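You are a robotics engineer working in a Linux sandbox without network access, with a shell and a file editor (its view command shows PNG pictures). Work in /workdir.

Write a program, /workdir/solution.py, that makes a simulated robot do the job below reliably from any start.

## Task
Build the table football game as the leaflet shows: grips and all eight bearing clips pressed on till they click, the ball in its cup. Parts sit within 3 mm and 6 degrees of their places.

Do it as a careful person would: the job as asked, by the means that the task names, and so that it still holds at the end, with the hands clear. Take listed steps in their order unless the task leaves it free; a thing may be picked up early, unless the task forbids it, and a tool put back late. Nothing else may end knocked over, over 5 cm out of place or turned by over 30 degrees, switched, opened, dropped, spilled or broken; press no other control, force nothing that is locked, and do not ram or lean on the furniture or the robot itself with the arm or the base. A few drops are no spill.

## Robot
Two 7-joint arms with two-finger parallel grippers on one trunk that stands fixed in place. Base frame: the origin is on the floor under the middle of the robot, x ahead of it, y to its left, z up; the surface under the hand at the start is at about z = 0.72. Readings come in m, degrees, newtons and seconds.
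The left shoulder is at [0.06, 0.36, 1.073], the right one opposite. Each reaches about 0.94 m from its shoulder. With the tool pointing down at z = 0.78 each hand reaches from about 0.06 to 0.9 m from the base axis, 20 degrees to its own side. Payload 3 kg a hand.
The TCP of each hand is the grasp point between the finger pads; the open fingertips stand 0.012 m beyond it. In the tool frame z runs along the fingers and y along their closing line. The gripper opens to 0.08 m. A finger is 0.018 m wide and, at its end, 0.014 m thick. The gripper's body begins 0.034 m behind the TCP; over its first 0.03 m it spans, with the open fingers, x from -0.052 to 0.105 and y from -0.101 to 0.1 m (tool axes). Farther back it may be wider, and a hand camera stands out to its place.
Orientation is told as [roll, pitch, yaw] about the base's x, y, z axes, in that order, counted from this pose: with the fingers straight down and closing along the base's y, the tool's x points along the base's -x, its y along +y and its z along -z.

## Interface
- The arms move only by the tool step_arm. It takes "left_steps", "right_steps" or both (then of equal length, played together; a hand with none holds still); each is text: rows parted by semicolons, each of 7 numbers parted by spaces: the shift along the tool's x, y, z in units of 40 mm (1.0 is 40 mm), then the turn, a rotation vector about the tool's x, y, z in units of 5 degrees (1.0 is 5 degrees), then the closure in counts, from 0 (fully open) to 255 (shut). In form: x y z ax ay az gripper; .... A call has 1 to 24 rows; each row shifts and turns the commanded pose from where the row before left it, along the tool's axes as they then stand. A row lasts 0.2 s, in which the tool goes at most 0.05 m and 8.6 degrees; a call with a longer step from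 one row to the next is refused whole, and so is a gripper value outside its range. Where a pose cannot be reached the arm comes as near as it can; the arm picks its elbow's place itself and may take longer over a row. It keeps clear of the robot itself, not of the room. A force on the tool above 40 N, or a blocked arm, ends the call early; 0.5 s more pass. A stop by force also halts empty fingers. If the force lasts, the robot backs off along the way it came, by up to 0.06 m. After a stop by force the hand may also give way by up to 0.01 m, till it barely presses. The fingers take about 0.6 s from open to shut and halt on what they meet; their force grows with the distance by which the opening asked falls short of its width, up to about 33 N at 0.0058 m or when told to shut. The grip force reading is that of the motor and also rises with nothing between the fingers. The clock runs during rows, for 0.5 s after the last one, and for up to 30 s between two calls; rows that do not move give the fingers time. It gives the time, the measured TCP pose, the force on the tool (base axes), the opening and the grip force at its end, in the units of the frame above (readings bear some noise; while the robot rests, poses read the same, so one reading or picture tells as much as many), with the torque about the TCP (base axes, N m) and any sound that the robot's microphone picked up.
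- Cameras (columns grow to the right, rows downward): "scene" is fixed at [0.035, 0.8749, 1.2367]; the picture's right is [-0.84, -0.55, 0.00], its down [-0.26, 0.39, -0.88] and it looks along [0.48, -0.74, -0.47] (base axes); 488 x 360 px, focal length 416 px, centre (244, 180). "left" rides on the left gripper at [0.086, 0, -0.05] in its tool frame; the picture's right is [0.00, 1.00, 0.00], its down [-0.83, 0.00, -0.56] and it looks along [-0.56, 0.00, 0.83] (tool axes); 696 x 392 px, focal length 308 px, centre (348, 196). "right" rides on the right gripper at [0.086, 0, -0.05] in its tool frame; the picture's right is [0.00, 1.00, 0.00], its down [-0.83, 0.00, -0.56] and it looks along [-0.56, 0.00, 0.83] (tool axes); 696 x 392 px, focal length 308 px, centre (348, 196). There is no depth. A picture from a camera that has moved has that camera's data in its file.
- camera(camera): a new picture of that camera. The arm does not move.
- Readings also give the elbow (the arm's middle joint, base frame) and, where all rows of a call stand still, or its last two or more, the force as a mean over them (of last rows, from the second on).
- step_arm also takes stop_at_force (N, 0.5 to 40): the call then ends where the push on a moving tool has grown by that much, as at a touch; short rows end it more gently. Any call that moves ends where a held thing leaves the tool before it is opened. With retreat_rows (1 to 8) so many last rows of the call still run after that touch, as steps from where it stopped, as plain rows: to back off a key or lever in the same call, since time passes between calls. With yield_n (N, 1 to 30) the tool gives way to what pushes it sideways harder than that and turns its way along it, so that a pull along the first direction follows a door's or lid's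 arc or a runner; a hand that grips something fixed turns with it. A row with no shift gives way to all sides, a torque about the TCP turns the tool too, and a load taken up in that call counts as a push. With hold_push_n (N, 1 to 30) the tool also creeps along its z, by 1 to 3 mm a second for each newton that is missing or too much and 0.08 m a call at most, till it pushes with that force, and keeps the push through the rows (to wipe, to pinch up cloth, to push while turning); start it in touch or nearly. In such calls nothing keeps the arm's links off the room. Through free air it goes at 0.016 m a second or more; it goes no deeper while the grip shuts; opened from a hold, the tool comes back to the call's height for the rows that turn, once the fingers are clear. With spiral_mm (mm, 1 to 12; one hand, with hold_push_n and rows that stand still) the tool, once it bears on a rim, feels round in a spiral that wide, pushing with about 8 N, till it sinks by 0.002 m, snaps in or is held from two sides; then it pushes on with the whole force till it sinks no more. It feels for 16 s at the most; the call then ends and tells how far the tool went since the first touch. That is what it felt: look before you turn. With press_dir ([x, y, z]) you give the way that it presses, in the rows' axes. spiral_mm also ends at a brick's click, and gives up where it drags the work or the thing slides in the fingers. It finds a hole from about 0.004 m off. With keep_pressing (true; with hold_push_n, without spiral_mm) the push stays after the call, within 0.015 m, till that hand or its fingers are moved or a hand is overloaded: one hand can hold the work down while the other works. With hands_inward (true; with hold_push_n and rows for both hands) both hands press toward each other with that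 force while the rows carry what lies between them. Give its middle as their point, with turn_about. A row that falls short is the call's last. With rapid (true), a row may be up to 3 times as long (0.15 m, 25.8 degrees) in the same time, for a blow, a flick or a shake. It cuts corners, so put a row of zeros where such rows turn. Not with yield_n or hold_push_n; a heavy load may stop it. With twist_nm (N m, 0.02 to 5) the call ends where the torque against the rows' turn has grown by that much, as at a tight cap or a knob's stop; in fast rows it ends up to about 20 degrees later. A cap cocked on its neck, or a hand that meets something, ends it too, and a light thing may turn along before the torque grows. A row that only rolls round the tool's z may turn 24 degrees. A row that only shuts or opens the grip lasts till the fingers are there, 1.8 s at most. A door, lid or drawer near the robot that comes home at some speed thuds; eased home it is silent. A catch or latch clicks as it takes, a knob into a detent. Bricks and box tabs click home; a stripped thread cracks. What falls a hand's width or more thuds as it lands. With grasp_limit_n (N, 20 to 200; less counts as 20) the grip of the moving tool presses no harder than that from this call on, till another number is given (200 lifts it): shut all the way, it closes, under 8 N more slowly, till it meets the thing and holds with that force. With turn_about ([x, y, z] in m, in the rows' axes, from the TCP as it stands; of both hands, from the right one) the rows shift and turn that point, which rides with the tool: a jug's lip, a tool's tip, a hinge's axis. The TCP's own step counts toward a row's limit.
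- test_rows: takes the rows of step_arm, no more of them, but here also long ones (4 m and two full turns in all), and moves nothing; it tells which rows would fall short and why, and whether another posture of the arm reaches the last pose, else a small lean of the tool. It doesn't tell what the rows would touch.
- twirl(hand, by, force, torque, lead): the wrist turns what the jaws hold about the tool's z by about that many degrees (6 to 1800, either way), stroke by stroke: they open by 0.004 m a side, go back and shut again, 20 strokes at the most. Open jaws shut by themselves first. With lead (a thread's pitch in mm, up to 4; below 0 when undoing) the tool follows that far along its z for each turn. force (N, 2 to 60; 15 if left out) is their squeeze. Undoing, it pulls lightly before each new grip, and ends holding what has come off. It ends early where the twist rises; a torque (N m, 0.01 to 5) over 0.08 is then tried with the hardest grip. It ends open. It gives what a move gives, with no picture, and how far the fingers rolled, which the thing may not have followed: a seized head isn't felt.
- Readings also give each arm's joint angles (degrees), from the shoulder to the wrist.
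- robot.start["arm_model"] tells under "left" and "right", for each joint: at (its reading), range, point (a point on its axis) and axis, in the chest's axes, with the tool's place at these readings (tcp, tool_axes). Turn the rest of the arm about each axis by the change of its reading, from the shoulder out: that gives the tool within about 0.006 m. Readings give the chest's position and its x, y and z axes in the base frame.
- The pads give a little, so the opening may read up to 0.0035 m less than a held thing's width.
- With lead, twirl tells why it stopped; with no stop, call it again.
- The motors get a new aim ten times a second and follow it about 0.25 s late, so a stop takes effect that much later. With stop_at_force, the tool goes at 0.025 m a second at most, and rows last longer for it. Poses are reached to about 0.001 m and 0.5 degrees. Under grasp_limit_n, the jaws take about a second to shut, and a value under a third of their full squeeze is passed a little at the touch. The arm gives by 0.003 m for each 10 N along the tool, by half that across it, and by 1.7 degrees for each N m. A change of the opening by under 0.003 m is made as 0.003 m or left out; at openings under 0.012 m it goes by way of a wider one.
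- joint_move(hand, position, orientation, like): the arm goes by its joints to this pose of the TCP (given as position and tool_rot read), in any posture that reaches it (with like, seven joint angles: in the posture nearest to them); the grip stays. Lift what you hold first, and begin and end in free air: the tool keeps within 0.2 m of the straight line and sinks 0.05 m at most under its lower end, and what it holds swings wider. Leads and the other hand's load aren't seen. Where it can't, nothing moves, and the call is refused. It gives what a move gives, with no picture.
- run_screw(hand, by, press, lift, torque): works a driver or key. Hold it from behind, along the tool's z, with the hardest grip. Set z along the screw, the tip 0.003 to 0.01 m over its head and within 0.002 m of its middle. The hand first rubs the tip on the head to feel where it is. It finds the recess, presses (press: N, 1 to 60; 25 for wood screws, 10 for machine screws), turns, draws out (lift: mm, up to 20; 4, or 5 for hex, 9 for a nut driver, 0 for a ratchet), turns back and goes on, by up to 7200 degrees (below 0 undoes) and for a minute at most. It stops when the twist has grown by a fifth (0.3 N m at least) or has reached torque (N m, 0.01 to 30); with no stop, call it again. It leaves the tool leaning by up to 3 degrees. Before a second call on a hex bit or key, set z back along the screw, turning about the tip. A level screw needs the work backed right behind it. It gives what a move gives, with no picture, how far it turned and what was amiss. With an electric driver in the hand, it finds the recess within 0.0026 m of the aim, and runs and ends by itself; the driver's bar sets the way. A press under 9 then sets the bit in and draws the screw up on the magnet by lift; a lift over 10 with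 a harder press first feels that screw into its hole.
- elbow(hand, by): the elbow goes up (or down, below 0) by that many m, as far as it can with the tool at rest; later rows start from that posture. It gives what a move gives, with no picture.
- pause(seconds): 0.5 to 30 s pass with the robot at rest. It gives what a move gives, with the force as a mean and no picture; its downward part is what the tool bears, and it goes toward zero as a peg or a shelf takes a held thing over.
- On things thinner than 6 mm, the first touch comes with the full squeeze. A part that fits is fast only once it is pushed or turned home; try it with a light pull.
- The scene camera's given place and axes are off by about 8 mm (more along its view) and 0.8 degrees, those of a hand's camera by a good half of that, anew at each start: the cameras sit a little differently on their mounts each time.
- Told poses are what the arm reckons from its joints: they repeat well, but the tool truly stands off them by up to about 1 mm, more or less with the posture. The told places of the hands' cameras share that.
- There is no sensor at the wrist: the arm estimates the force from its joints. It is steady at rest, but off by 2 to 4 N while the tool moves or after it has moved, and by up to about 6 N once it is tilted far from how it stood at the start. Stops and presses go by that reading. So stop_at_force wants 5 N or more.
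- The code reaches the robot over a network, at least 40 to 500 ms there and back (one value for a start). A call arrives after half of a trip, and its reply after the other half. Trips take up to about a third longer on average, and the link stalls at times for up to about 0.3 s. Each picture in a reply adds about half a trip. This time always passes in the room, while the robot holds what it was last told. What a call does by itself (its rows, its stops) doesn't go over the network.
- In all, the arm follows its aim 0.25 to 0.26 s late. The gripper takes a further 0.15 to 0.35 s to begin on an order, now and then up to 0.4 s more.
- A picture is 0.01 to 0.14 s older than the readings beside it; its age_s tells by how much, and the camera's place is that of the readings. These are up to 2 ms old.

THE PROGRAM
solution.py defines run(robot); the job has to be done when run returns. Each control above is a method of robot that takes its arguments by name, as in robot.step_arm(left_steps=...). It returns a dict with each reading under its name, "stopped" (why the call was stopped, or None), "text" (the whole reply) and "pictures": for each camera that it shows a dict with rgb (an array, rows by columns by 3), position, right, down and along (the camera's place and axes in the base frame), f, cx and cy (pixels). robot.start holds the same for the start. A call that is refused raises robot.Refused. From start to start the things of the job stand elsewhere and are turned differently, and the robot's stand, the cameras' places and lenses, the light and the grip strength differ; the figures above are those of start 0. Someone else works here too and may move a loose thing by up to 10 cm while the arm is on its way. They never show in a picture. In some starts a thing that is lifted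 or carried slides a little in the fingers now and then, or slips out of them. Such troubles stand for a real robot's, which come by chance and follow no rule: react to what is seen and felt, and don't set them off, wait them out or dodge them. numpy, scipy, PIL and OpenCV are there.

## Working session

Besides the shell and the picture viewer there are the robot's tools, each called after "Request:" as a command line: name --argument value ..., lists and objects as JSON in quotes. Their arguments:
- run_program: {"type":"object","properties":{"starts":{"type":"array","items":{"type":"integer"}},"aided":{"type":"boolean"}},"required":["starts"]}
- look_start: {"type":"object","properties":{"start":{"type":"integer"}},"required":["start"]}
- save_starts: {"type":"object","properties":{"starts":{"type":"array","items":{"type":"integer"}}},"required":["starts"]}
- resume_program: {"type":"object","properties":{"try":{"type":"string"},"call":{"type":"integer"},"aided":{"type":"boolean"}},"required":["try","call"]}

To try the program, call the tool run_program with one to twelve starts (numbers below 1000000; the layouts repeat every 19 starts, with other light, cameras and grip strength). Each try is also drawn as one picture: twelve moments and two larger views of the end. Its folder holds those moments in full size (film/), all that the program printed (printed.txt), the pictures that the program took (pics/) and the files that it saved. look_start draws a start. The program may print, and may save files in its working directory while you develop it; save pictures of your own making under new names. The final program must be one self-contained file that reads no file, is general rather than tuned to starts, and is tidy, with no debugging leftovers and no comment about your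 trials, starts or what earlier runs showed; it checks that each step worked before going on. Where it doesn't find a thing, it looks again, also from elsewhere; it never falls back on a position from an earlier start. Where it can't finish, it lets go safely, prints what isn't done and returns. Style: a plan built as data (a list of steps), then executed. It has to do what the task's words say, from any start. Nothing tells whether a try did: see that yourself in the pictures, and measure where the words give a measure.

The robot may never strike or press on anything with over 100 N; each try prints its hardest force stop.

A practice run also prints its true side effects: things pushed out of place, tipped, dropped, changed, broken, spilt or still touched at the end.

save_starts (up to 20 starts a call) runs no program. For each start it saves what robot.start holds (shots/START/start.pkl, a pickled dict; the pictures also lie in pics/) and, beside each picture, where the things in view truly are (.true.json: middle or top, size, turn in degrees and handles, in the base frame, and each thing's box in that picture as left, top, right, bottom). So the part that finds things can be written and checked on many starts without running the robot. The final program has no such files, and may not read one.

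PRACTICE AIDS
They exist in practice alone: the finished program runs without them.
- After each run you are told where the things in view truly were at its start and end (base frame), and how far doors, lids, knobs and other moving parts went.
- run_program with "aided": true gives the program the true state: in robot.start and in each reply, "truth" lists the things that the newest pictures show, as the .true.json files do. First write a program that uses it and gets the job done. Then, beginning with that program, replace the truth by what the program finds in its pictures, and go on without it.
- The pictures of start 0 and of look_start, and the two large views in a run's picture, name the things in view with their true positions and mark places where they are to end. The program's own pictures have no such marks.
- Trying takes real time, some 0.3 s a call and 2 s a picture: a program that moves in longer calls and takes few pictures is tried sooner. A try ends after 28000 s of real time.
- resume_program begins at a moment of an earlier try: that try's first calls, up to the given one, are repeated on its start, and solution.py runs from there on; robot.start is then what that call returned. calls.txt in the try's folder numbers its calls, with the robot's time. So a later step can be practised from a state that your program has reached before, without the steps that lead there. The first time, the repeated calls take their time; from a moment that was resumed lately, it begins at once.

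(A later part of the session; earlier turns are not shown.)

```bash
cd /workdir; ls; ls dev dev/parts; wc -l dev/parts/*
```

```text
__pycache__
dev
pics
runs
shots
solution.py
start0
tmp
dev:
__pycache__
arm.py
base.py
base2.py
bias.py
build.sh
ctx.sh
drive.py
ed.py
enters.py
exams.py
final.sh
fitdims.py
fitframe.py
fitrod.py
harness.py
loads.py
mont.py
off.py
parts
parts_v021
parts_v023
sol.py
solution_023.py
t_cal.py
t_cmd.py
t_exam.py
t_find.py
t_inhand.py
t_leaf.py
t_mc.py
t_plan.py
t_plan0.py
top.py
tr.sh
vis.py
wrap.sh
x_drag.py

dev/parts:
a_geometry.py
b_models.py
c_vision.py
d_find.py
e_arm.py
f_grasps.py
g_shop.py
h_handling.py
i_builder.py
j_plan.py
z_debug.py
    98 dev/parts/a_geometry.py
   209 dev/parts/b_models.py
   275 dev/parts/c_vision.py
   269 dev/parts/d_find.py
   244 dev/parts/e_arm.py
   162 dev/parts/f_grasps.py
   296 dev/parts/g_shop.py
   257 dev/parts/h_handling.py
   251 dev/parts/i_builder.py
    44 dev/parts/j_plan.py
    14 dev/parts/z_debug.py
  2119 total
```

```bash
cd /workdir; cat dev/parts/g_shop*
```

```text
# ---------------------------------------------------------------- the table and what is on it

LOOSE = {"goal", "grip", "clip", "ring", "ball"}
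STOCK = {("goal", "red"): 1, ("goal", "blue"): 1, ("grip", "red"): 2, ("grip", "blue"): 2, ("clip", ""): 8,
         ("ball", ""): 1, **dict.fromkeys(SLOTS, 1)}
SAFE_LEVEL = TABLE + 0.095


class Workshop:
    """Keeps track of everything on the table and moves the hands over it."""

    def __init__(self, robot):
        self.readings = dict(robot.start)
        self.hands = [Hand(robot, self.readings, side) for side in SIDES]
        self.frame = None
        self.built = {}      # step: its part, in the frame's axes
        self.things = []
        self.ground = None   # points that are known to lie on the table
        self.edge = 0.0      # how far ahead the table begins
        self.fallen = set()  # names of parts that may lie in any way
        self.disproved = []  # places where a close look found nothing
        self.last_trip = (self.hands[0], self.hands[0].T)
        self.bad_trips = []  # hands and poses at which the present step has had trouble
        self.upset = False

    def game(self, T=None):
        T = self.frame.T if T is None else T
        return [(self.frame.shape, T)] + [(part.shape, T @ part.T) for part in self.built.values()]

    def scene(self, without=None):
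        return scene_of(thing for thing in self.things if thing is not without) + (self.game() if self.frame else [])

    def relief(self, without=None):
        ground = self.ground if without is None else np.vstack([self.ground, without.middle])
        return Relief(self.scene(without), ground)

    def other(self, hand):
        return self.hands[1 - self.hands.index(hand)]

    def hand_for(self, point):
        return self.hands[int(point[1] < 0)]

    # ---- moving

    def effort(self, hand, poses, room, lift=0.13):
        """room plus what it costs the arm to reach poses from above; infinite where it cannot."""
        across = -SIDES[hand.side] * poses[:, 1, 3]
        cost = room + np.where(across < 0.34, 6 * np.maximum(across - 0.1, 0), np.inf)
        for bad_hand, bad in self.bad_trips:
            alike = (poses[:, :3, :3] * bad[:3, :3]).sum((1, 2)) > 2.7
            cost += 1.5 * (bad_hand is hand) * alike * (np.linalg.norm(poses[:, :2, 3] - bad[:2, 3], axis=1) < 0.03)
        free = np.isfinite(cost)
        if free.any():
            postures, strain = hand.chain.solve(poses[free])
            cost[free] += np.maximum(strain, hand.chain.settle(raised(poses[free], lift), postures, 12)[1])
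        return cost

    @staticmethod
    def bulk(hand):
        return np.vstack([BODY, finger_points(80)] + ([at(hand.held.T, hand.held.shape.points)] if hand.held else []))

    def hover(self, hand, goal):
        """The pose over a goal at which the hand and its load pass over everything but the leaflet."""
        return raised(goal, max(0.03, SAFE_LEVEL - at(goal, self.bulk(hand))[:, 2].min()))

    def travel(self, hand, goal, alone=True, settle=True):
        """Up, over by the joints, and down to the goal."""
        if alone and not self.other(hand).parked:
            self.park(self.other(hand))
        self.last_trip = hand, goal
        relief, here, points = self.relief(), hand.aim, self.bulk(hand)
        distance, angle = gap(here, goal)
        if distance < 0.04 and angle < 20 and relief.clearance(np.array([here, goal]), points, 10).min() > 0:
            hand.move(goal, settle=settle)
            return
        postures = np.vstack([np.radians(hand.read("joint angles")), hand.chain.solve(goal[None])[0]])
        for level in np.arange(TABLE + 0.15, TABLE + 0.45, 0.025):
            ends = np.array([raised(T, max(0, level - T[2, 3])) for T in (here, goal)])
            (start, end), strain = hand.chain.settle(ends, postures, 15)
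            path = hand.chain.forward(np.linspace(start, end, 30))[0]
            if np.isfinite(strain[1]) and relief.clearance(path, points, 15).min() > 0.025:
                break
        else:
            raise Trouble(f"there is no clear way for the {hand.side} hand")
        if ends[0][2, 3] > here[2, 3] + 0.003:
            hand.move(ends[0])
        try:
            hand.swing_to(ends[1], end)
        except Refusal:
            for T, posture in zip(path[9::10], np.linspace(start, end, 30)[9::10]):
                hand.swing_to(T, posture)
        hand.move(goal, settle=settle)

    def park(self, hand):
        self.travel(hand, tool((0.4, SIDES[hand.side] * 0.54, 1.04)), alone=False)
        hand.parked = True

    def hidden(self, thing, T):
        """The share of a thing that other things hide from the camera of a hand at T."""
        eye = (T @ CAMERA)[:3, 3]
        return (cast(self.scene(thing), eye, at(thing.T, thing.shape.points) - eye)[0] < 0.97).mean()

    def look_at(self, hand, target, distances, yaws, slants, subject=None):
        """A picture of a point from the handiest of some directions, or None if there is none."""
        poses = np.array([gazing(np.array(target), *way) for way in product(np.atleast_1d(distances), yaws, slants)])
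        clear = self.relief().clearance(poses, self.bulk(hand), 20) > 0.03
        room = np.where(clear, 0.08 * np.arange(len(poses)), np.inf)
        if subject:
            room[clear] += [3 * self.hidden(subject, T) for T in poses[clear]]
        cost = self.effort(hand, poses, room, lift=0)
        if cost.min() > 6:
            return None
        if not hand.held:
            hand.set_opening(0.08, now=False)
        self.travel(hand, poses[cost.argmin()])
        return hand.view()

    # ---- looking

    def survey(self):
        """Finds the frame, calibrates both cameras on it and lists what lies on the table."""
        views = {hand: [hand.view(self.readings["pictures"][hand.side])] for hand in self.hands}
        places = [T for T in (find_frame(seen[0]) for seen in views.values()) if T is not None]
        self.frame = Thing("frame", "", places[0]) if places else None
        self.things = [find_leaflet([seen[0] for seen in views.values()], self.scene())]
        if not places:
            self.find_frame_again(self.hands[0])
        overviews = []
        for hand in self.hands:
            side = SIDES[hand.side]
            views[hand] += self.calibrate(hand)
            for ahead, slants in ((-0.04, (8, 16, 24)), (0.22, (24, 32, 40))):
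                target = (self.frame.T[0, 3] + ahead, side * 0.36, TABLE)
                overviews.append(self.look_at(hand, target, 0.41, (0, side * 15), slants))
            views[hand][0].T = views[hand][0].told @ hand.mount_error
        overviews, witnesses = [view for view in overviews if view], sum(views.values(), [])
        self.edge = find_edge(overviews + witnesses, self.frame)
        log('edge', self.edge)  # DBG
        self.things = []
        self.note(find_things(overviews, self.game(), {"rack"}, witnesses))
        self.things.append(find_leaflet(overviews + witnesses, self.scene()))
        self.note(find_things(overviews, self.scene(), LOOSE, witnesses))
        self.search(lambda: all(self.missing(name) <= 0 for name in STOCK))

    def calibrate(self, hand):
        side = SIDES[hand.side]
        for _ in range(3):
            middle = self.frame.T[:3, 3]
            views = [self.look_at(hand, middle, distance, [side * yaw for yaw in yaws], slants) for distance, yaws, slants in (
                (0.27, (40, 25), (36, 45, 28)), (0.34, (0, -20), (5, 15, 25)),
                (0.27, (-85, -70), (25, 15, 35)), (0.3, (-160, -145), (10, 0, 20)))]
            views = [view for view in views if view]
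            mount_error, T, worst = calibrate(views, self.frame.T)
            log('calibrated', hand.side, len(views), twist(mount_error) * 1000, T[:3, 3], heading(T), worst)  # DBG
            if len(views) > 2 and worst < 8:
                hand.mount_error, self.frame.T = mount_error, T
                return views
            self.find_frame_again(hand)
        raise Trouble(f"the {hand.side} camera could not be calibrated")

    def plausible(self, thing):
        """Whether a find lies on the work place and is no mistake that has been made before."""
        racks = [rack.T[1, 3] for rack in self.stock(("rack", ""))]
        middle = np.mean(racks) if len(racks) == 2 else self.frame.T[1, 3]
        x, y, _ = thing.middle
        again = thing.score < 0.75 and any(np.linalg.norm(thing.middle - place) < 0.015 for place in self.disproved)
        return self.edge - 0.005 < x < 1.0 and abs(y - middle) < 0.58 and not again and (thing.kind != "rack" or len(racks) < 2)

    def note(self, things):
        for thing in sorted(things, key=lambda thing: -thing.score):
            if self.plausible(thing):
                self.things.append(thing)
        log('noted', ' '.join(f'{t.team[:1]}{t.kind}:{t.score:.2f}@{t.T[0,3]*1000:.0f},{t.T[1,3]*1000:.0f}' + ('' if t in self.things else '(no)') for t in things))  # DBG
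        if self.ground is None or not self.built:
            sure = [self.frame] + [thing for thing in self.things if thing.kind in ("rack", *LOOSE) and thing.score > 0.7]
            self.ground = np.vstack([at(thing.T, thing.shape.points) for thing in sure] + ([] if self.ground is None else [self.ground]))
            self.ground[:, 0] = np.maximum(self.ground[:, 0], self.edge + 0.04)

    def stock(self, name, least=0.5):
        return [thing for thing in self.things if thing.name == name and thing.score > least]

    def missing(self, name, least=0.7):
        """How many parts of a name are not accounted for."""
        return STOCK[name] - len(self.stock(name, least)) - sum(part.name == name for part in self.built.values())

    def search(self, enough, start=None, turn_by=0):
        """Looks the table over, piece by piece and outward from a point, till there is enough."""
        start = self.frame.T[:3, 3] if start is None else start
        points = self.frame.T[:2, 3] + list(product((0, -0.2, 0.2), (0.2, -0.2, 0.42, -0.42, 0)))
        for point in sorted(points, key=lambda point: np.linalg.norm(point - start[:2])):
            if enough():
                return
            self.look_again(point, turn_by)

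    def look_again(self, point, turn_by=0):
        """Brings the list of things up to date around a point."""
        hand = self.hand_for(point)
        side = SIDES[hand.side]
        views = [self.look_at(hand, (*point[:2], TABLE), 0.3, [side * (yaw + turn_by) for yaw in yaws], (15, 25, 5, 35, 45))
                 for yaws in ((-90, -70, -110), (0, 20, -20))]
        views = [view for view in views if view]
        for view in views:  # DBG
            show(view, self.scene(), 'again')  # DBG
        results = [self.fit_frame(view) for view in views]
        if any(result.count > 300 and result.score < 0.5 for result in results):
            self.find_frame_again(hand)
        for thing in [thing for thing in self.things if thing.kind != "leaflet" and np.linalg.norm(thing.middle[:2] - point[:2]) < 0.25]:
            steady = thing.kind not in LOOSE and thing.name not in self.fallen
            if confirm(thing, views, self.scene(thing)) < (0.25 if steady else 0.4):
                log('gone', thing.kind, thing.T[:3, 3], thing.score)  # DBG
                self.things.remove(thing)
        for name in sorted(self.fallen):
            for _ in range(self.missing(name)):
                thing = find_fallen(views, self.scene(), *name)
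                if not thing or not self.plausible(thing):
                    break
                self.examine(thing)
        self.note(find_things(views, self.scene(), {"rack"}))
        for thing in sorted(find_things(views, self.scene(), LOOSE), key=lambda thing: -thing.score):
            wanted = thing.name in STOCK and self.missing(thing.name) > 0
            if wanted and self.fallen and self.plausible(thing):
                self.examine(thing)
            elif wanted or thing.score > 0.7:
                self.note([thing])

    def examine(self, thing):
        """Looks closely, from all round, at a part that may lie in any way, and lists what is there in its place."""
        hand, size = self.hand_for(thing.middle), np.ptp(thing.shape.points)
        self.things = [other for other in self.things if other is not thing and not (other.kind in LOOSE and overlaps(other, [thing]))]
        self.things.append(thing)
        views = [self.look_at(hand, thing.middle, np.add((0.13, 0.18), size / 2), SIDES[hand.side] * np.add(yaw, (0, 22, -22)), (45, 33, 20), thing)
                 for yaw in (-160, -80, 0, 75)]
        self.things.remove(thing)
        views = [view for view in views if view]
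        found = len(views) > 1 and find_fallen(views, self.scene(), *thing.name, thing)
        log('examined', thing.name, thing.middle, thing.rest, len(views), '->', *((found.middle, found.rest, found.score, found.lead, tilt_truth(hand, found)) if found else ()))  # DBG
        for view in views:  # DBG
            show(view, scene_of([found or thing]), f'exam{views.index(view)}')  # DBG
        if found:
            self.things.append(found)
        else:
            self.disproved.append(thing.middle)

    def find_frame_again(self, hand):
        side = SIDES[hand.side]
        x, y = self.frame.T[:2, 3] if self.frame else (0.55, 0)
        for target, yaws in (((x, y), (-60, -90, -30, 0)), ((x, y), (0, 30)), ((0.45, 0), (-30, 0)), ((0.7, 0), (-90, -120))):
            view = self.look_at(hand, (*target, TABLE), 0.38, [side * yaw for yaw in yaws], (15, 25, 34))
            T = view and find_frame(view, self.built.values())
            if T is not None:
                self.frame = Thing("frame", "", T)
                log('frame found again', T[:3, 3], heading(T))  # DBG
                return
        raise Trouble("the frame is not to be seen")

    def fit_frame(self, view, load=()):
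        others = [*scene_of(self.things), *self.game()[1:], *load]
        return fit([view], self.frame.shape, self.frame.T, spread(3, 1, 0.15, 1.5), (12, 8, 5, 3, 2, 2), others)

    def measure_frame(self, hand, view):
        """The frame's pose as a close view has it, or None if the frame was not where it had been."""
        result = self.fit_frame(view, hand.load())
        if result.count < 350:
            facing = heading(hand.aim @ DOWN)
            target = (self.frame.T[:3, 3] + [*hand.aim[:2, 3], TABLE + 0.1]) / 2
            view = self.look_at(hand, target, 0.24, facing + np.array([0, 30, -30, 180]), (30, 20, 40, 10)) or view
            result = self.fit_frame(view, hand.load())
        log('frame', f'{result.score:.2f}', result.count, twist(inv(self.frame.T) @ result.T) * 1000)  # DBG
        show(view, self.game(result.T) + hand.load(), 'frame')  # DBG
        if result.score < 0.6 or result.count < 200:
            self.find_frame_again(hand)
            return None
        self.frame.T = levelled(result.T)
        return result.T

    def inspect(self, thing, view):
        """Measures a loose thing in a close view; tells whether it is there and is what it was taken for."""
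        others = self.scene(thing)
        before = thing.T  # DBG

        def rough(shape, T):
            return fit([view], shape, T, spread(xy=4, yaw=10), (12, 8, 5, 3, 2), others, pose(thing.middle))

        best = rough(thing.shape, thing.T)
        if best.score < 0.8 and thing.kind in LOOSE:
            turned = [rough(thing.shape, about(thing.middle, turn("z", yaw)) @ thing.T) for yaw in (20, -20, 45, -45, 90)]
            best = max(best, *turned, key=lambda result: result.score)
        if thing.kind == "clip":
            ring = rough(model("ring"), shift(*thing.middle[:2], TABLE))
            if ring.score > best.score:
                thing.kind, best = "ring", ring
        thing.T, thing.score = best.T, 0
        confirm(thing, [view], others)
        log('inspect', thing.kind, f'{thing.score:.2f}', f'{thing.lead:.0f}', twist(inv(before) @ thing.T) * 1000)  # DBG
        show(view, [(thing.shape, thing.T)], thing.kind)  # DBG
        return thing.score > 0.55
```

```bash
cd /workdir; cat dev/parts/c_vision*; sed -n 1,110p dev/parts/d_find*
```

```text
# ---------------------------------------------------------------- pictures

def ramp(values, low, high):
    return np.clip((values - low) / (high - low), 0, 1)


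def cast(scene, eye, rays):
    """Depth, paint and normal where each ray first meets the scene, a list of (shape, pose)."""
    depth, paint, normal = np.full(len(rays), np.inf), np.zeros(len(rays), int), np.zeros((len(rays), 3))
    length = np.linalg.norm(rays, axis=1)
    for shape, T in scene:
        origin, ways = at(inv(T), eye), rays @ T[:3, :3]
        for solid in shape.solids:
            to_middle = solid.middle - origin
            near = np.flatnonzero(to_middle @ to_middle - (ways @ to_middle / length) ** 2 < solid.radius ** 2)
            if not len(near):
                continue
            slope = ways[near] @ solid.normals.T
            meets = (solid.offsets - solid.normals @ origin) / np.where(np.abs(slope) < 1e-12, 1e-12, slope)
            entries = np.where(slope < 0, meets, -np.inf)
            entry = entries.max(1)
            hit = (entry > 0) & (entry < np.where(slope >= 0, meets, np.inf).min(1)) & (entry < depth[near])
            depth[near[hit]], paint[near[hit]] = entry[hit], solid.paint
            normal[near[hit]] = solid.normals[entries[hit].argmax(1)] @ T[:3, :3].T
    return depth, paint, normal


@dataclass
class Outline:
    """Points of a model's visible edges: in the model, in the picture, and how the picture agrees."""
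    points: np.ndarray
    pixels: np.ndarray
    normals: np.ndarray
    paints: np.ndarray
    offsets: np.ndarray = None
    strength: np.ndarray = None


class View:
    """One picture of a hand camera."""

    def __init__(self, picture, mount_error, hand):
        self.image = picture["rgb"].astype(np.float32)
        self.size = np.array(self.image.shape[1::-1])
        self.f, self.centre = picture["f"], np.array([picture["cx"], picture["cy"]]) - 0.5
        axes = Rotation.from_matrix(np.c_[picture["right"], picture["down"], picture["along"]])
        self.told = pose(picture["position"], axes.as_matrix())
        self.T = self.told @ mount_error
        self.hand = hand

    @property
    def eye(self):
        return self.T[:3, 3]

    def project(self, points):
        seen = at(inv(self.T), points)
        return self.centre + self.f * seen[..., :2] / np.maximum(seen[..., 2:], 0.01), seen[..., 2]

    def rays(self, pixels):
        flat = (np.reshape(pixels, (-1, 2)) - self.centre) / self.f
        return np.c_[flat, np.ones(len(flat))] @ self.T[:3, :3].T

    def on_level(self, pixels, z):
        rays = self.rays(pixels)
        return self.eye + rays * ((z - self.eye[2]) / np.minimum(rays[:, 2], -1e-3))[:, None]

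    def inside(self, pixels, margin=3):
        return ((pixels > margin) & (pixels < self.size - 1 - margin)).all(-1)

    def sample(self, pixels):
        pixels = pixels.astype(np.float32)
        return cv2.remap(self.image, pixels[..., 0], pixels[..., 1], cv2.INTER_LINEAR, borderMode=cv2.BORDER_REPLICATE)

    def paint(self, canvas, scene, corner=(0, 0), scale=1):
        """Draws the scene's paint numbers, far solids first."""
        solids = [(solid, T) for shape, T in scene for solid in shape.solids]
        solids.sort(key=lambda item: at(item[1], item[0].middle)[2])
        for solid, T in solids:
            pixels, depth = self.project(at(T, solid.points))
            if depth.max() > 0.01:
                hull = cv2.convexHull(np.round(16 * (pixels - corner) / scale).astype(np.int32))
                cv2.fillConvexPoly(canvas, hull, solid.paint, shift=4)
        return canvas

    def painted(self, scene):
        return self.paint(np.zeros(self.size[::-1], np.uint8), scene)

    def covered(self, scene):
        return self.painted(scene) > 0

    @cached_property
    def colours(self):
        """For each paint, how much every pixel looks like it (0 to 1)."""
        logs = np.log(cv2.GaussianBlur(self.image, (0, 0), 0.8) + 8)
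        warm, cold, light = logs[..., 0] - logs[..., 1], logs[..., 2] - logs[..., 1], logs.mean(2)
        plain = (np.abs(warm) < 0.3) & (np.abs(cold) < 0.18) & (light > np.median(light) - 0.3)
        warm, cold = warm - np.median(warm[plain]), cold - np.median(cold[plain])
        maps = {"red": ramp(warm + 0.7 * np.minimum(cold, 0), 0.25, 0.5), "blue": ramp(cold, 0.18, 0.36),
                "green": ramp(np.minimum(-warm, -cold), 0.12, 0.32)}
        maps["wood"] = ramp(warm - cold, 0.2, 0.36) * ramp(warm, 0, 0.08) * (1 - maps["red"])
        grey = 1 - np.maximum.reduce(list(maps.values()))
        level = np.median(light[plain])
        maps["vivid"] = (1 - grey) * (logs.max(2) > level)
        small = cv2.resize((45 * np.where(grey > 0.5, light, level)).astype(np.uint8), None, fx=0.25, fy=0.25)
        width = int(np.clip(0.011 * self.f / (self.eye[2] - TABLE), 5, 30))
        ground = cv2.resize(cv2.medianBlur(small, 2 * width + 1), tuple(self.size)) / np.float32(45)
        maps["black"] = grey * ramp(ground - light, 0.12, 0.36)
        maps["white"] = grey * ramp(light - ground, 0.04, 0.2)
        return maps

    @cached_property
    def slopes(self):
        """Which way the picture changes at each pixel; about of unit length on a sharp edge."""
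        light = cv2.GaussianBlur(np.log(self.image + 8).mean(2), (0, 0), 0.8)
        slopes = np.dstack([cv2.Sobel(light, -1, *order) / 8 for order in ((1, 0), (0, 1))])
        return slopes / (cv2.dilate(np.linalg.norm(slopes, axis=2), np.ones((3, 3))) + 0.025)[..., None]

    def outline(self, shape, T, others, spacing=3.0, creases=False):
        """The colour borders and painted lines that this view should show of a shape."""
        facing = np.einsum("ekj,ej->ek", shape.edge_normals, at(inv(T), self.eye) - shape.edges[:, 0]) > 0
        sharp = (shape.edge_normals[:, 0] * shape.edge_normals[:, 1]).sum(1) < 0.9
        ends, depth = self.project(at(T, shape.edges))
        spans = shape.edges[:, 1] - shape.edges[:, 0]
        length = np.minimum(np.linalg.norm(spans, axis=1) * self.f / np.maximum(depth.mean(1), 0.06),
                            np.linalg.norm(ends[:, 1] - ends[:, 0], axis=1))
        shown = facing.any(1) & (sharp | ~facing.all(1) | shape.is_line) & (depth.max(1) > 0.03) & (length > 1)
        counts = np.where(shown, np.maximum(1, length // spacing), 0).astype(int)
        edge = np.repeat(np.arange(len(counts)), counts)
        share = (np.arange(len(edge)) - np.repeat(np.cumsum(counts) - counts, counts) + 0.5) / counts[edge]
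        points = shape.edges[edge, 0] + spans[edge] * share[:, None]
        pixels, depth = self.project(at(T, points))
        keep = (depth > 0.03) & self.inside(pixels)
        edge, points, pixels, depth = edge[keep], points[keep], pixels[keep], depth[keep]
        along = self.project(at(T, points + 1e-3 * spans[edge]))[0] - pixels
        normals = along[:, ::-1] * [-1, 1] / (np.linalg.norm(along, axis=1, keepdims=True) + 1e-12)

        def beside(scene, *steps):
            hits = cast(scene, self.eye, self.rays(np.vstack([pixels + step * normals for step in steps])))
            return [values.reshape(len(steps), len(pixels), *values.shape[1:]) for values in hits]

        others = [*others, *self.hand]
        met, paints, faces = beside([(shape, T), *others], 0, -1.3, 1.3)
        visible = (met[0] > depth - 0.6 * MM) & (beside(others, -3, 3)[0].min(0) > depth - 3 * MM)
        border = (paints[1] != paints[2]) & (paints[1:] != PAINT["shiny"]).all(0)
        crease = creases & (paints[1] == paints[2]) & ((faces[1] * faces[2]).sum(1) < 0.75)
        use = visible & (border | crease | shape.is_line[edge])
        paints[1:, shape.is_line[edge]] = [[PAINT["green"]], [PAINT["white"]]]
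        return Outline(points[use], pixels[use], normals[use], paints[1:, use].T)

    def search(self, outline, reach):
        """Finds, across each outline point, the nearest edge with the right change of colour."""
        outline.offsets, outline.strength = np.zeros((2, len(outline.points)))
        if not len(outline.points):
            return outline
        steps = np.arange(-np.ceil(reach) - 4, np.ceil(reach) + 4.01, 0.5)
        grid = outline.pixels[:, None] + steps[:, None] * outline.normals[:, None]
        along = (outline.normals[:, ::-1] * [1, -1])[:, None]
        profile = cv2.GaussianBlur(sum(self.sample(grid + k * along) for k in (-1, 0, 1)) / 3, (5, 1), 1.0)
        change = profile[:, 4:] - profile[:, :-4]
        wanted = RGB[outline.paints[:, 1]] - RGB[outline.paints[:, 0]]
        wanted -= 0.75 * wanted.mean(1, keepdims=True) * (np.ptp(wanted, axis=1) > 40)[:, None]
        size = np.linalg.norm(wanted, axis=1, keepdims=True)
        score = np.where(size > 1, np.einsum("nsc,nc->ns", change, wanted / (size + 1e-9)), np.linalg.norm(change, axis=2))
        # What stands out of its surroundings is a real edge; a shadow's soft border does not.
        crisp = score[:, 5:-5] - np.maximum(score[:, 10:] + score[:, :-10], 0) / 2
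        steps, before, here, after = steps[7:-7], score[:, 4:-6], score[:, 5:-5], score[:, 6:-4]
        peak = (here >= before) & (here > after) & (np.abs(steps) <= reach)
        best = np.arange(len(here)), np.where(peak, crisp / (1 + (steps / reach) ** 2), -1e9).argmax(1)
        bend = np.minimum(before[best] - 2 * here[best] + after[best], -1e-6)
        outline.offsets = steps[best[1]] + np.clip(0.25 * (before[best] - after[best]) / bend, -0.5, 0.5)
        outline.strength = np.where(peak[best], crisp[best], 0)
        return outline


def spread(xy=0.0, z=0.0, tilt=0.0, yaw=0.0):
    """How far (mm, degrees) a pose may be off along and about the base's axes."""
    return np.array([xy * MM, xy * MM, z * MM, tilt * DEG, tilt * DEG, yaw * DEG]) + 1e-6


@dataclass
class Fit:
    T: np.ndarray
    score: float
    count: int
    information: np.ndarray


def fit(views, shape, T, freedom, reaches=(6, 4, 2.5, 2), others=(), pivot=None, creases=False):
    """Moves a shape till its outline lies on the pictures' edges; the score is the share that does.

    freedom holds the likely sizes of the shifts along and the turns about the pivot's axes.
    """
    pivot = pose(T[:3, 3]) if pivot is None else pivot
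    local, six = inv(pivot) @ T, np.zeros(6)

    def observe(view, placed, reach):
        found = view.search(view.outline(shape, placed @ local, others, creases=creases), reach)
        points = at(local, found.points)
        seen = at(inv(view.T) @ placed, points)
        slope = np.c_[found.normals, -(found.normals * seen[:, :2]).sum(1) / seen[:, 2]] * view.f / seen[:, 2:]
        slope = slope @ view.T[:3, :3].T
        J = np.c_[slope @ pivot[:3, :3], np.cross(points, slope @ placed[:3, :3])]
        return J, found.offsets, ramp(found.strength, 4, 10), np.maximum(0, 0.5 * MM * view.f / seen[:, 2] - 0.4)

    for reach in reaches:
        J, offsets, trust, rounding = map(np.concatenate, zip(*(observe(view, pivot @ nudge(six), reach) for view in views)))
        step = np.zeros(6)
        for scale in (reach / 2, reach / 3, reach / 4, reach / 5, reach / 5):
            weights = trust / (1 + ((offsets - J @ step) / scale) ** 2)
            information = J.T @ (J * weights[:, None])
            step = np.linalg.solve(information + np.diag(freedom ** -2.0), J.T @ (weights * offsets) - six / freedom ** 2)
        six += step
    agrees = trust * (1 - ramp(np.abs(offsets - J @ step) - rounding, 0.5, 1.3))
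    return Fit(pivot @ nudge(six) @ local, agrees.sum() / (len(agrees) + 2), len(agrees), information)


def scan(view, maps, shape, guesses, reach, grain):
    """Slides each guessed pose over the colour maps by up to reach, in steps of grain (m); gives (score, pose), best first."""
    results = []
    for T in guesses:
        middle = at(T, shape.middle)
        pixel, depth = view.project(middle)
        pixels = np.clip(view.project(at(T, shape.points))[0], -200, view.size + 200)
        scale = max(1, int(grain * view.f / depth))
        corner, slack = np.floor(pixels.min(0)) - 4 * scale, int(reach * view.f / depth / scale) + 1
        size = (np.ptp(pixels, axis=0) / scale).astype(int) + 10
        stencil = view.paint(np.zeros(size[::-1], np.uint8), [(shape, T)], corner, scale)
        window = np.c_[scale * np.eye(2), corner - slack * scale]
        total = 0
        for name, colour in maps.items():
            inner = (stencil == PAINT[name]).astype(np.float32)
            rim = cv2.dilate(inner, np.ones((5, 5))) - inner
            patch = cv2.warpAffine(colour, window, tuple(size + 2 * slack), flags=cv2.INTER_LINEAR | cv2.WARP_INVERSE_MAP)
            total += cv2.matchTemplate(patch, inner / (inner.sum() + 1) - rim / (rim.sum() + 1), cv2.TM_CCORR) / len(maps)
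        if len(shape.solids) < 8:
            edges = view.outline(shape, T, [], max(2, np.ptp(pixels, axis=0).max() / 16), creases=True)
            steps = np.mgrid[-slack:slack + 1, -slack:slack + 1].reshape(2, -1).T[:, ::-1] * scale
            if len(edges.points):
                there = (edges.pixels + steps[:, None]).astype(np.float32)
                slopes = cv2.remap(view.slopes, there, None, cv2.INTER_LINEAR)
                total = 0.5 * total + (np.einsum("snk,nk->sn", slopes, edges.normals) ** 2).mean(1).reshape(total.shape)
        _, score, _, place = cv2.minMaxLoc(total)
        moved = view.on_level(pixel + (np.array(place) - slack) * scale, middle[2])[0]
        results.append((score, pose(moved - middle) @ T))
    return sorted(results, key=lambda result: -result[0])


def likeness(view, shape, T, others):
    """How many more of a shape's pixels have their colour than lack it."""
    pixels = view.project(at(T, shape.points))[0]
    low, high = np.clip([pixels.min(0), pixels.max(0) + 1], 0, view.size - 1).astype(int)
    grid = np.mgrid[low[0]:high[0], low[1]:high[1]].reshape(2, -1).T
    depth, paints, _ = cast([(shape, T)], view.eye, view.rays(grid))
    paints[depth > cast([*others, *view.hand], view.eye, view.rays(grid))[0]] = PAINT["table"]
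    return sum((2 * view.colours[name][tuple(grid[paints == PAINT[name]].T[::-1])] - 1).sum()
               for name in ("red", "blue", "black"))


def bore_evidence(view, T, others):
    """Above 0 where the end of a grip that the view shows agrees with the bore being at -y."""
    end = np.sign(at(inv(T), view.eye)[1])
    face = T @ shift(y=end * 28 * MM)
    eye = at(inv(face), view.eye)
    distance = np.linalg.norm(eye)
    area = end * eye[1] / distance * (view.f * 3.4 * MM / distance) ** 2
    spots = np.array([(x, 0, z) for x, z in product(np.linspace(-6, 6, 13), repeat=2) if np.hypot(x, z) < 6.6]) * MM
    pixels, depth = view.project(at(face, spots))
    if area < 2 or not view.inside(pixels).all() or (cast([*others, *view.hand], view.eye, view.rays(pixels))[0] < depth).any():
        return 0.0
    light = np.log(view.sample(pixels[None])[0].max(1) + 8)
    middle = np.linalg.norm(spots, axis=1) < 3.1 * MM
    dip = np.percentile(light[~middle], 40) - np.percentile(light[middle], 20)
    return -end * np.clip(dip - 0.12, -0.1, 0.2) * 10 * area


# ---------------------------------------------------------------- finding things

FLAT = spread(xy=8, yaw=20)

# Per paint: the kinds that a blob of it may be, the blob's area in mm^2, and the maps that the scan uses.
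BLOBS = [("wood", ["rack"], 3000, 40000),
         ("red", ["goal", "grip"], 400, 9000), ("blue", ["goal", "grip"], 400, 9000),
         ("black", ["clip", "ring"], 150, 3500), ("white", ["ball"], 100, 900)]
YAWS = {"frame": range(0, 360, 6), "rack": range(0, 180, 6), "ring": [0], "ball": [0], **dict.fromkeys(MEN, range(0, 180, 10))}
TWO_WAYS = {"goal", "grip", *MEN}


def blobs(view, colour, least, most, bridge=5):
    """Middle pixel and radius (m) of the patches of a colour map."""
    mask = cv2.morphologyEx((colour > 0.5).astype(np.uint8), cv2.MORPH_OPEN, np.ones((3, 3)))
    count, _, stats, middles = cv2.connectedComponentsWithStats(cv2.morphologyEx(mask, cv2.MORPH_CLOSE, np.ones((bridge, bridge))))
    for middle, area in zip(middles[1:], stats[1:, cv2.CC_STAT_AREA]):
        depth = view.project(view.on_level(middle, TABLE + 0.015)[0])[1]
        area *= (depth / view.f / MM) ** 2
        if depth < 0.65 and least < area < most:
            yield middle, np.sqrt(area / np.pi) * MM


def best_guesses(view, maps, pixel, radius, kind, team, rests=RESTS[:1], height=0.0):
    """The three poses of one kind of thing that cover a blob best, if any does; its middle is at least at a height."""
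    shape, guesses = model(kind, team), []
    for rest, yaw in product(rests, YAWS.get(kind, range(0, 180, 15))):
        T = shape.resting(turn("z", yaw) @ rest, (0, 0))
        middle = at(T, shape.middle)
        guesses.append(pose(view.on_level(pixel, max(middle[2], height))[0] - middle) @ T)
    reach, grain = (0.05, 0.002) if kind in MEN else (0.8 * radius, radius / 17)
    ranked = scan(view, maps, shape, guesses, reach, grain)
    ranked = scan(view, maps, shape, [T for _, T in ranked[:4]], reach / 4, grain)
    return [T for score, T in ranked[:3] if score > 0.25]


def find_frame(view, fitted=()):
    """The frame's pose in a picture, or None; fitted holds what is built in, in the frame's axes."""
    free = ~view.covered(view.hand)
    maps = {name: view.colours[name] * free for name in ("green", "red", "blue")}
    results = [fit([view], model("frame"), T, spread(10, 6, 0.6, 8), (16, 12, 8, 5, 3, 2),
                   [(thing.shape, T @ thing.T) for thing in fitted])
               for pixel, radius in blobs(view, maps["green"], 3000, 60000, 15)
               for T in best_guesses(view, maps, pixel, 0.11, "frame", "")[:2]]
    best = max(results, key=lambda result: result.score, default=None)
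    if best and best.score > 0.45 and best.count > 200:
        return levelled(best.T)
    return None


def identify(view, maps, pixel, radius, kind, team, others):
    """The best pose of one kind of thing at a blob."""
    tries = best_guesses(view, maps, pixel, radius, kind, team)
    if kind in TWO_WAYS:
        tries += [T @ turn("z", 180) for T in tries[:1]]
    reaches = (12, 8, 5, 3, 2) if radius > 0.04 else (5, 3, 2)
    results = [fit([view], model(kind, team), T, FLAT, reaches, others) for T in tries]
    return max((Thing(kind, team, result.T, result.score * min(1, result.count / 12)) for result in results),
               key=lambda thing: thing.score, default=Thing(kind, team, np.eye(4)))


def rods_in(rack, views, others):
    """The rods that lie in a rack."""
    for place in rack.T @ RACK_SLOTS:
        view = max(views, key=lambda view: len(view.outline(model("striker", "red"), place, others).points))
        fits = {name: fit([view], model(*name), place, spread(xy=4, z=1, yaw=1), (8, 5, 3, 2), others) for name in SLOTS}
        name = max(fits, key=lambda name: likeness(view, model(*name), fits[name].T, others))
        rod = Thing(*name, fits[name].T)
        if confirm(rod, views, others) > 0.5:
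            yield rod


def confirm(thing, views, others):
    """Refines a thing's pose, turns it the right way round and scores it, by the views that show it best."""
    views = [view for view in views if view.inside(view.project(thing.middle)[0], 10)]

    def fits(T):
        return [fit([view], thing.shape, T, spread(xy=3, yaw=4), (7, 4, 3, 2), others) for view in views]

    def weight(view, result):
        return evidence(view, Thing(thing.kind, thing.team, result.T), others)

    results = fits(thing.T)
    if thing.kind in TWO_WAYS:
        turned = fits(thing.T @ turn("z", 180))
        thing.lead += sum(weight(view, one) - weight(view, other)
                          for view, one, other in zip(views, results, turned) if max(one.score, other.score) > 0.45)
        if thing.lead < 0:
            thing.T, thing.lead, results = thing.T @ turn("z", 180), -thing.lead, turned
    results.sort(key=lambda result: -result.score * result.count ** 0.5)
    results = [result for result in results if result.count > 15][:4]
    if results:
        thing.T, thing.score = results[0].T, np.mean([result.score for result in results])
    return thing.score


def find_things(views, known, wanted, witnesses=()):
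    """New things of the wanted kinds; known is the scene so far, witnesses are further views."""
    found = []
    for (paint, kinds, least, most), view in product(BLOBS, views):
        kinds = [kind for kind in kinds if kind in wanted]
        if not kinds:
            continue
        others = known + scene_of(found)
        free = 1 - cv2.dilate(view.covered(others + view.hand).astype(np.float32), np.ones((5, 5)))
        maps = {paint: view.colours[paint] * free}
        team = paint if paint in ("red", "blue") else ""
        for pixel, radius in blobs(view, maps[paint], least, most):
            options = [identify(view, maps, pixel, radius, kind, team, others) for kind in kinds]
            options = [thing for thing in options if thing.score > 0.3 and not overlaps(thing, found)]
```

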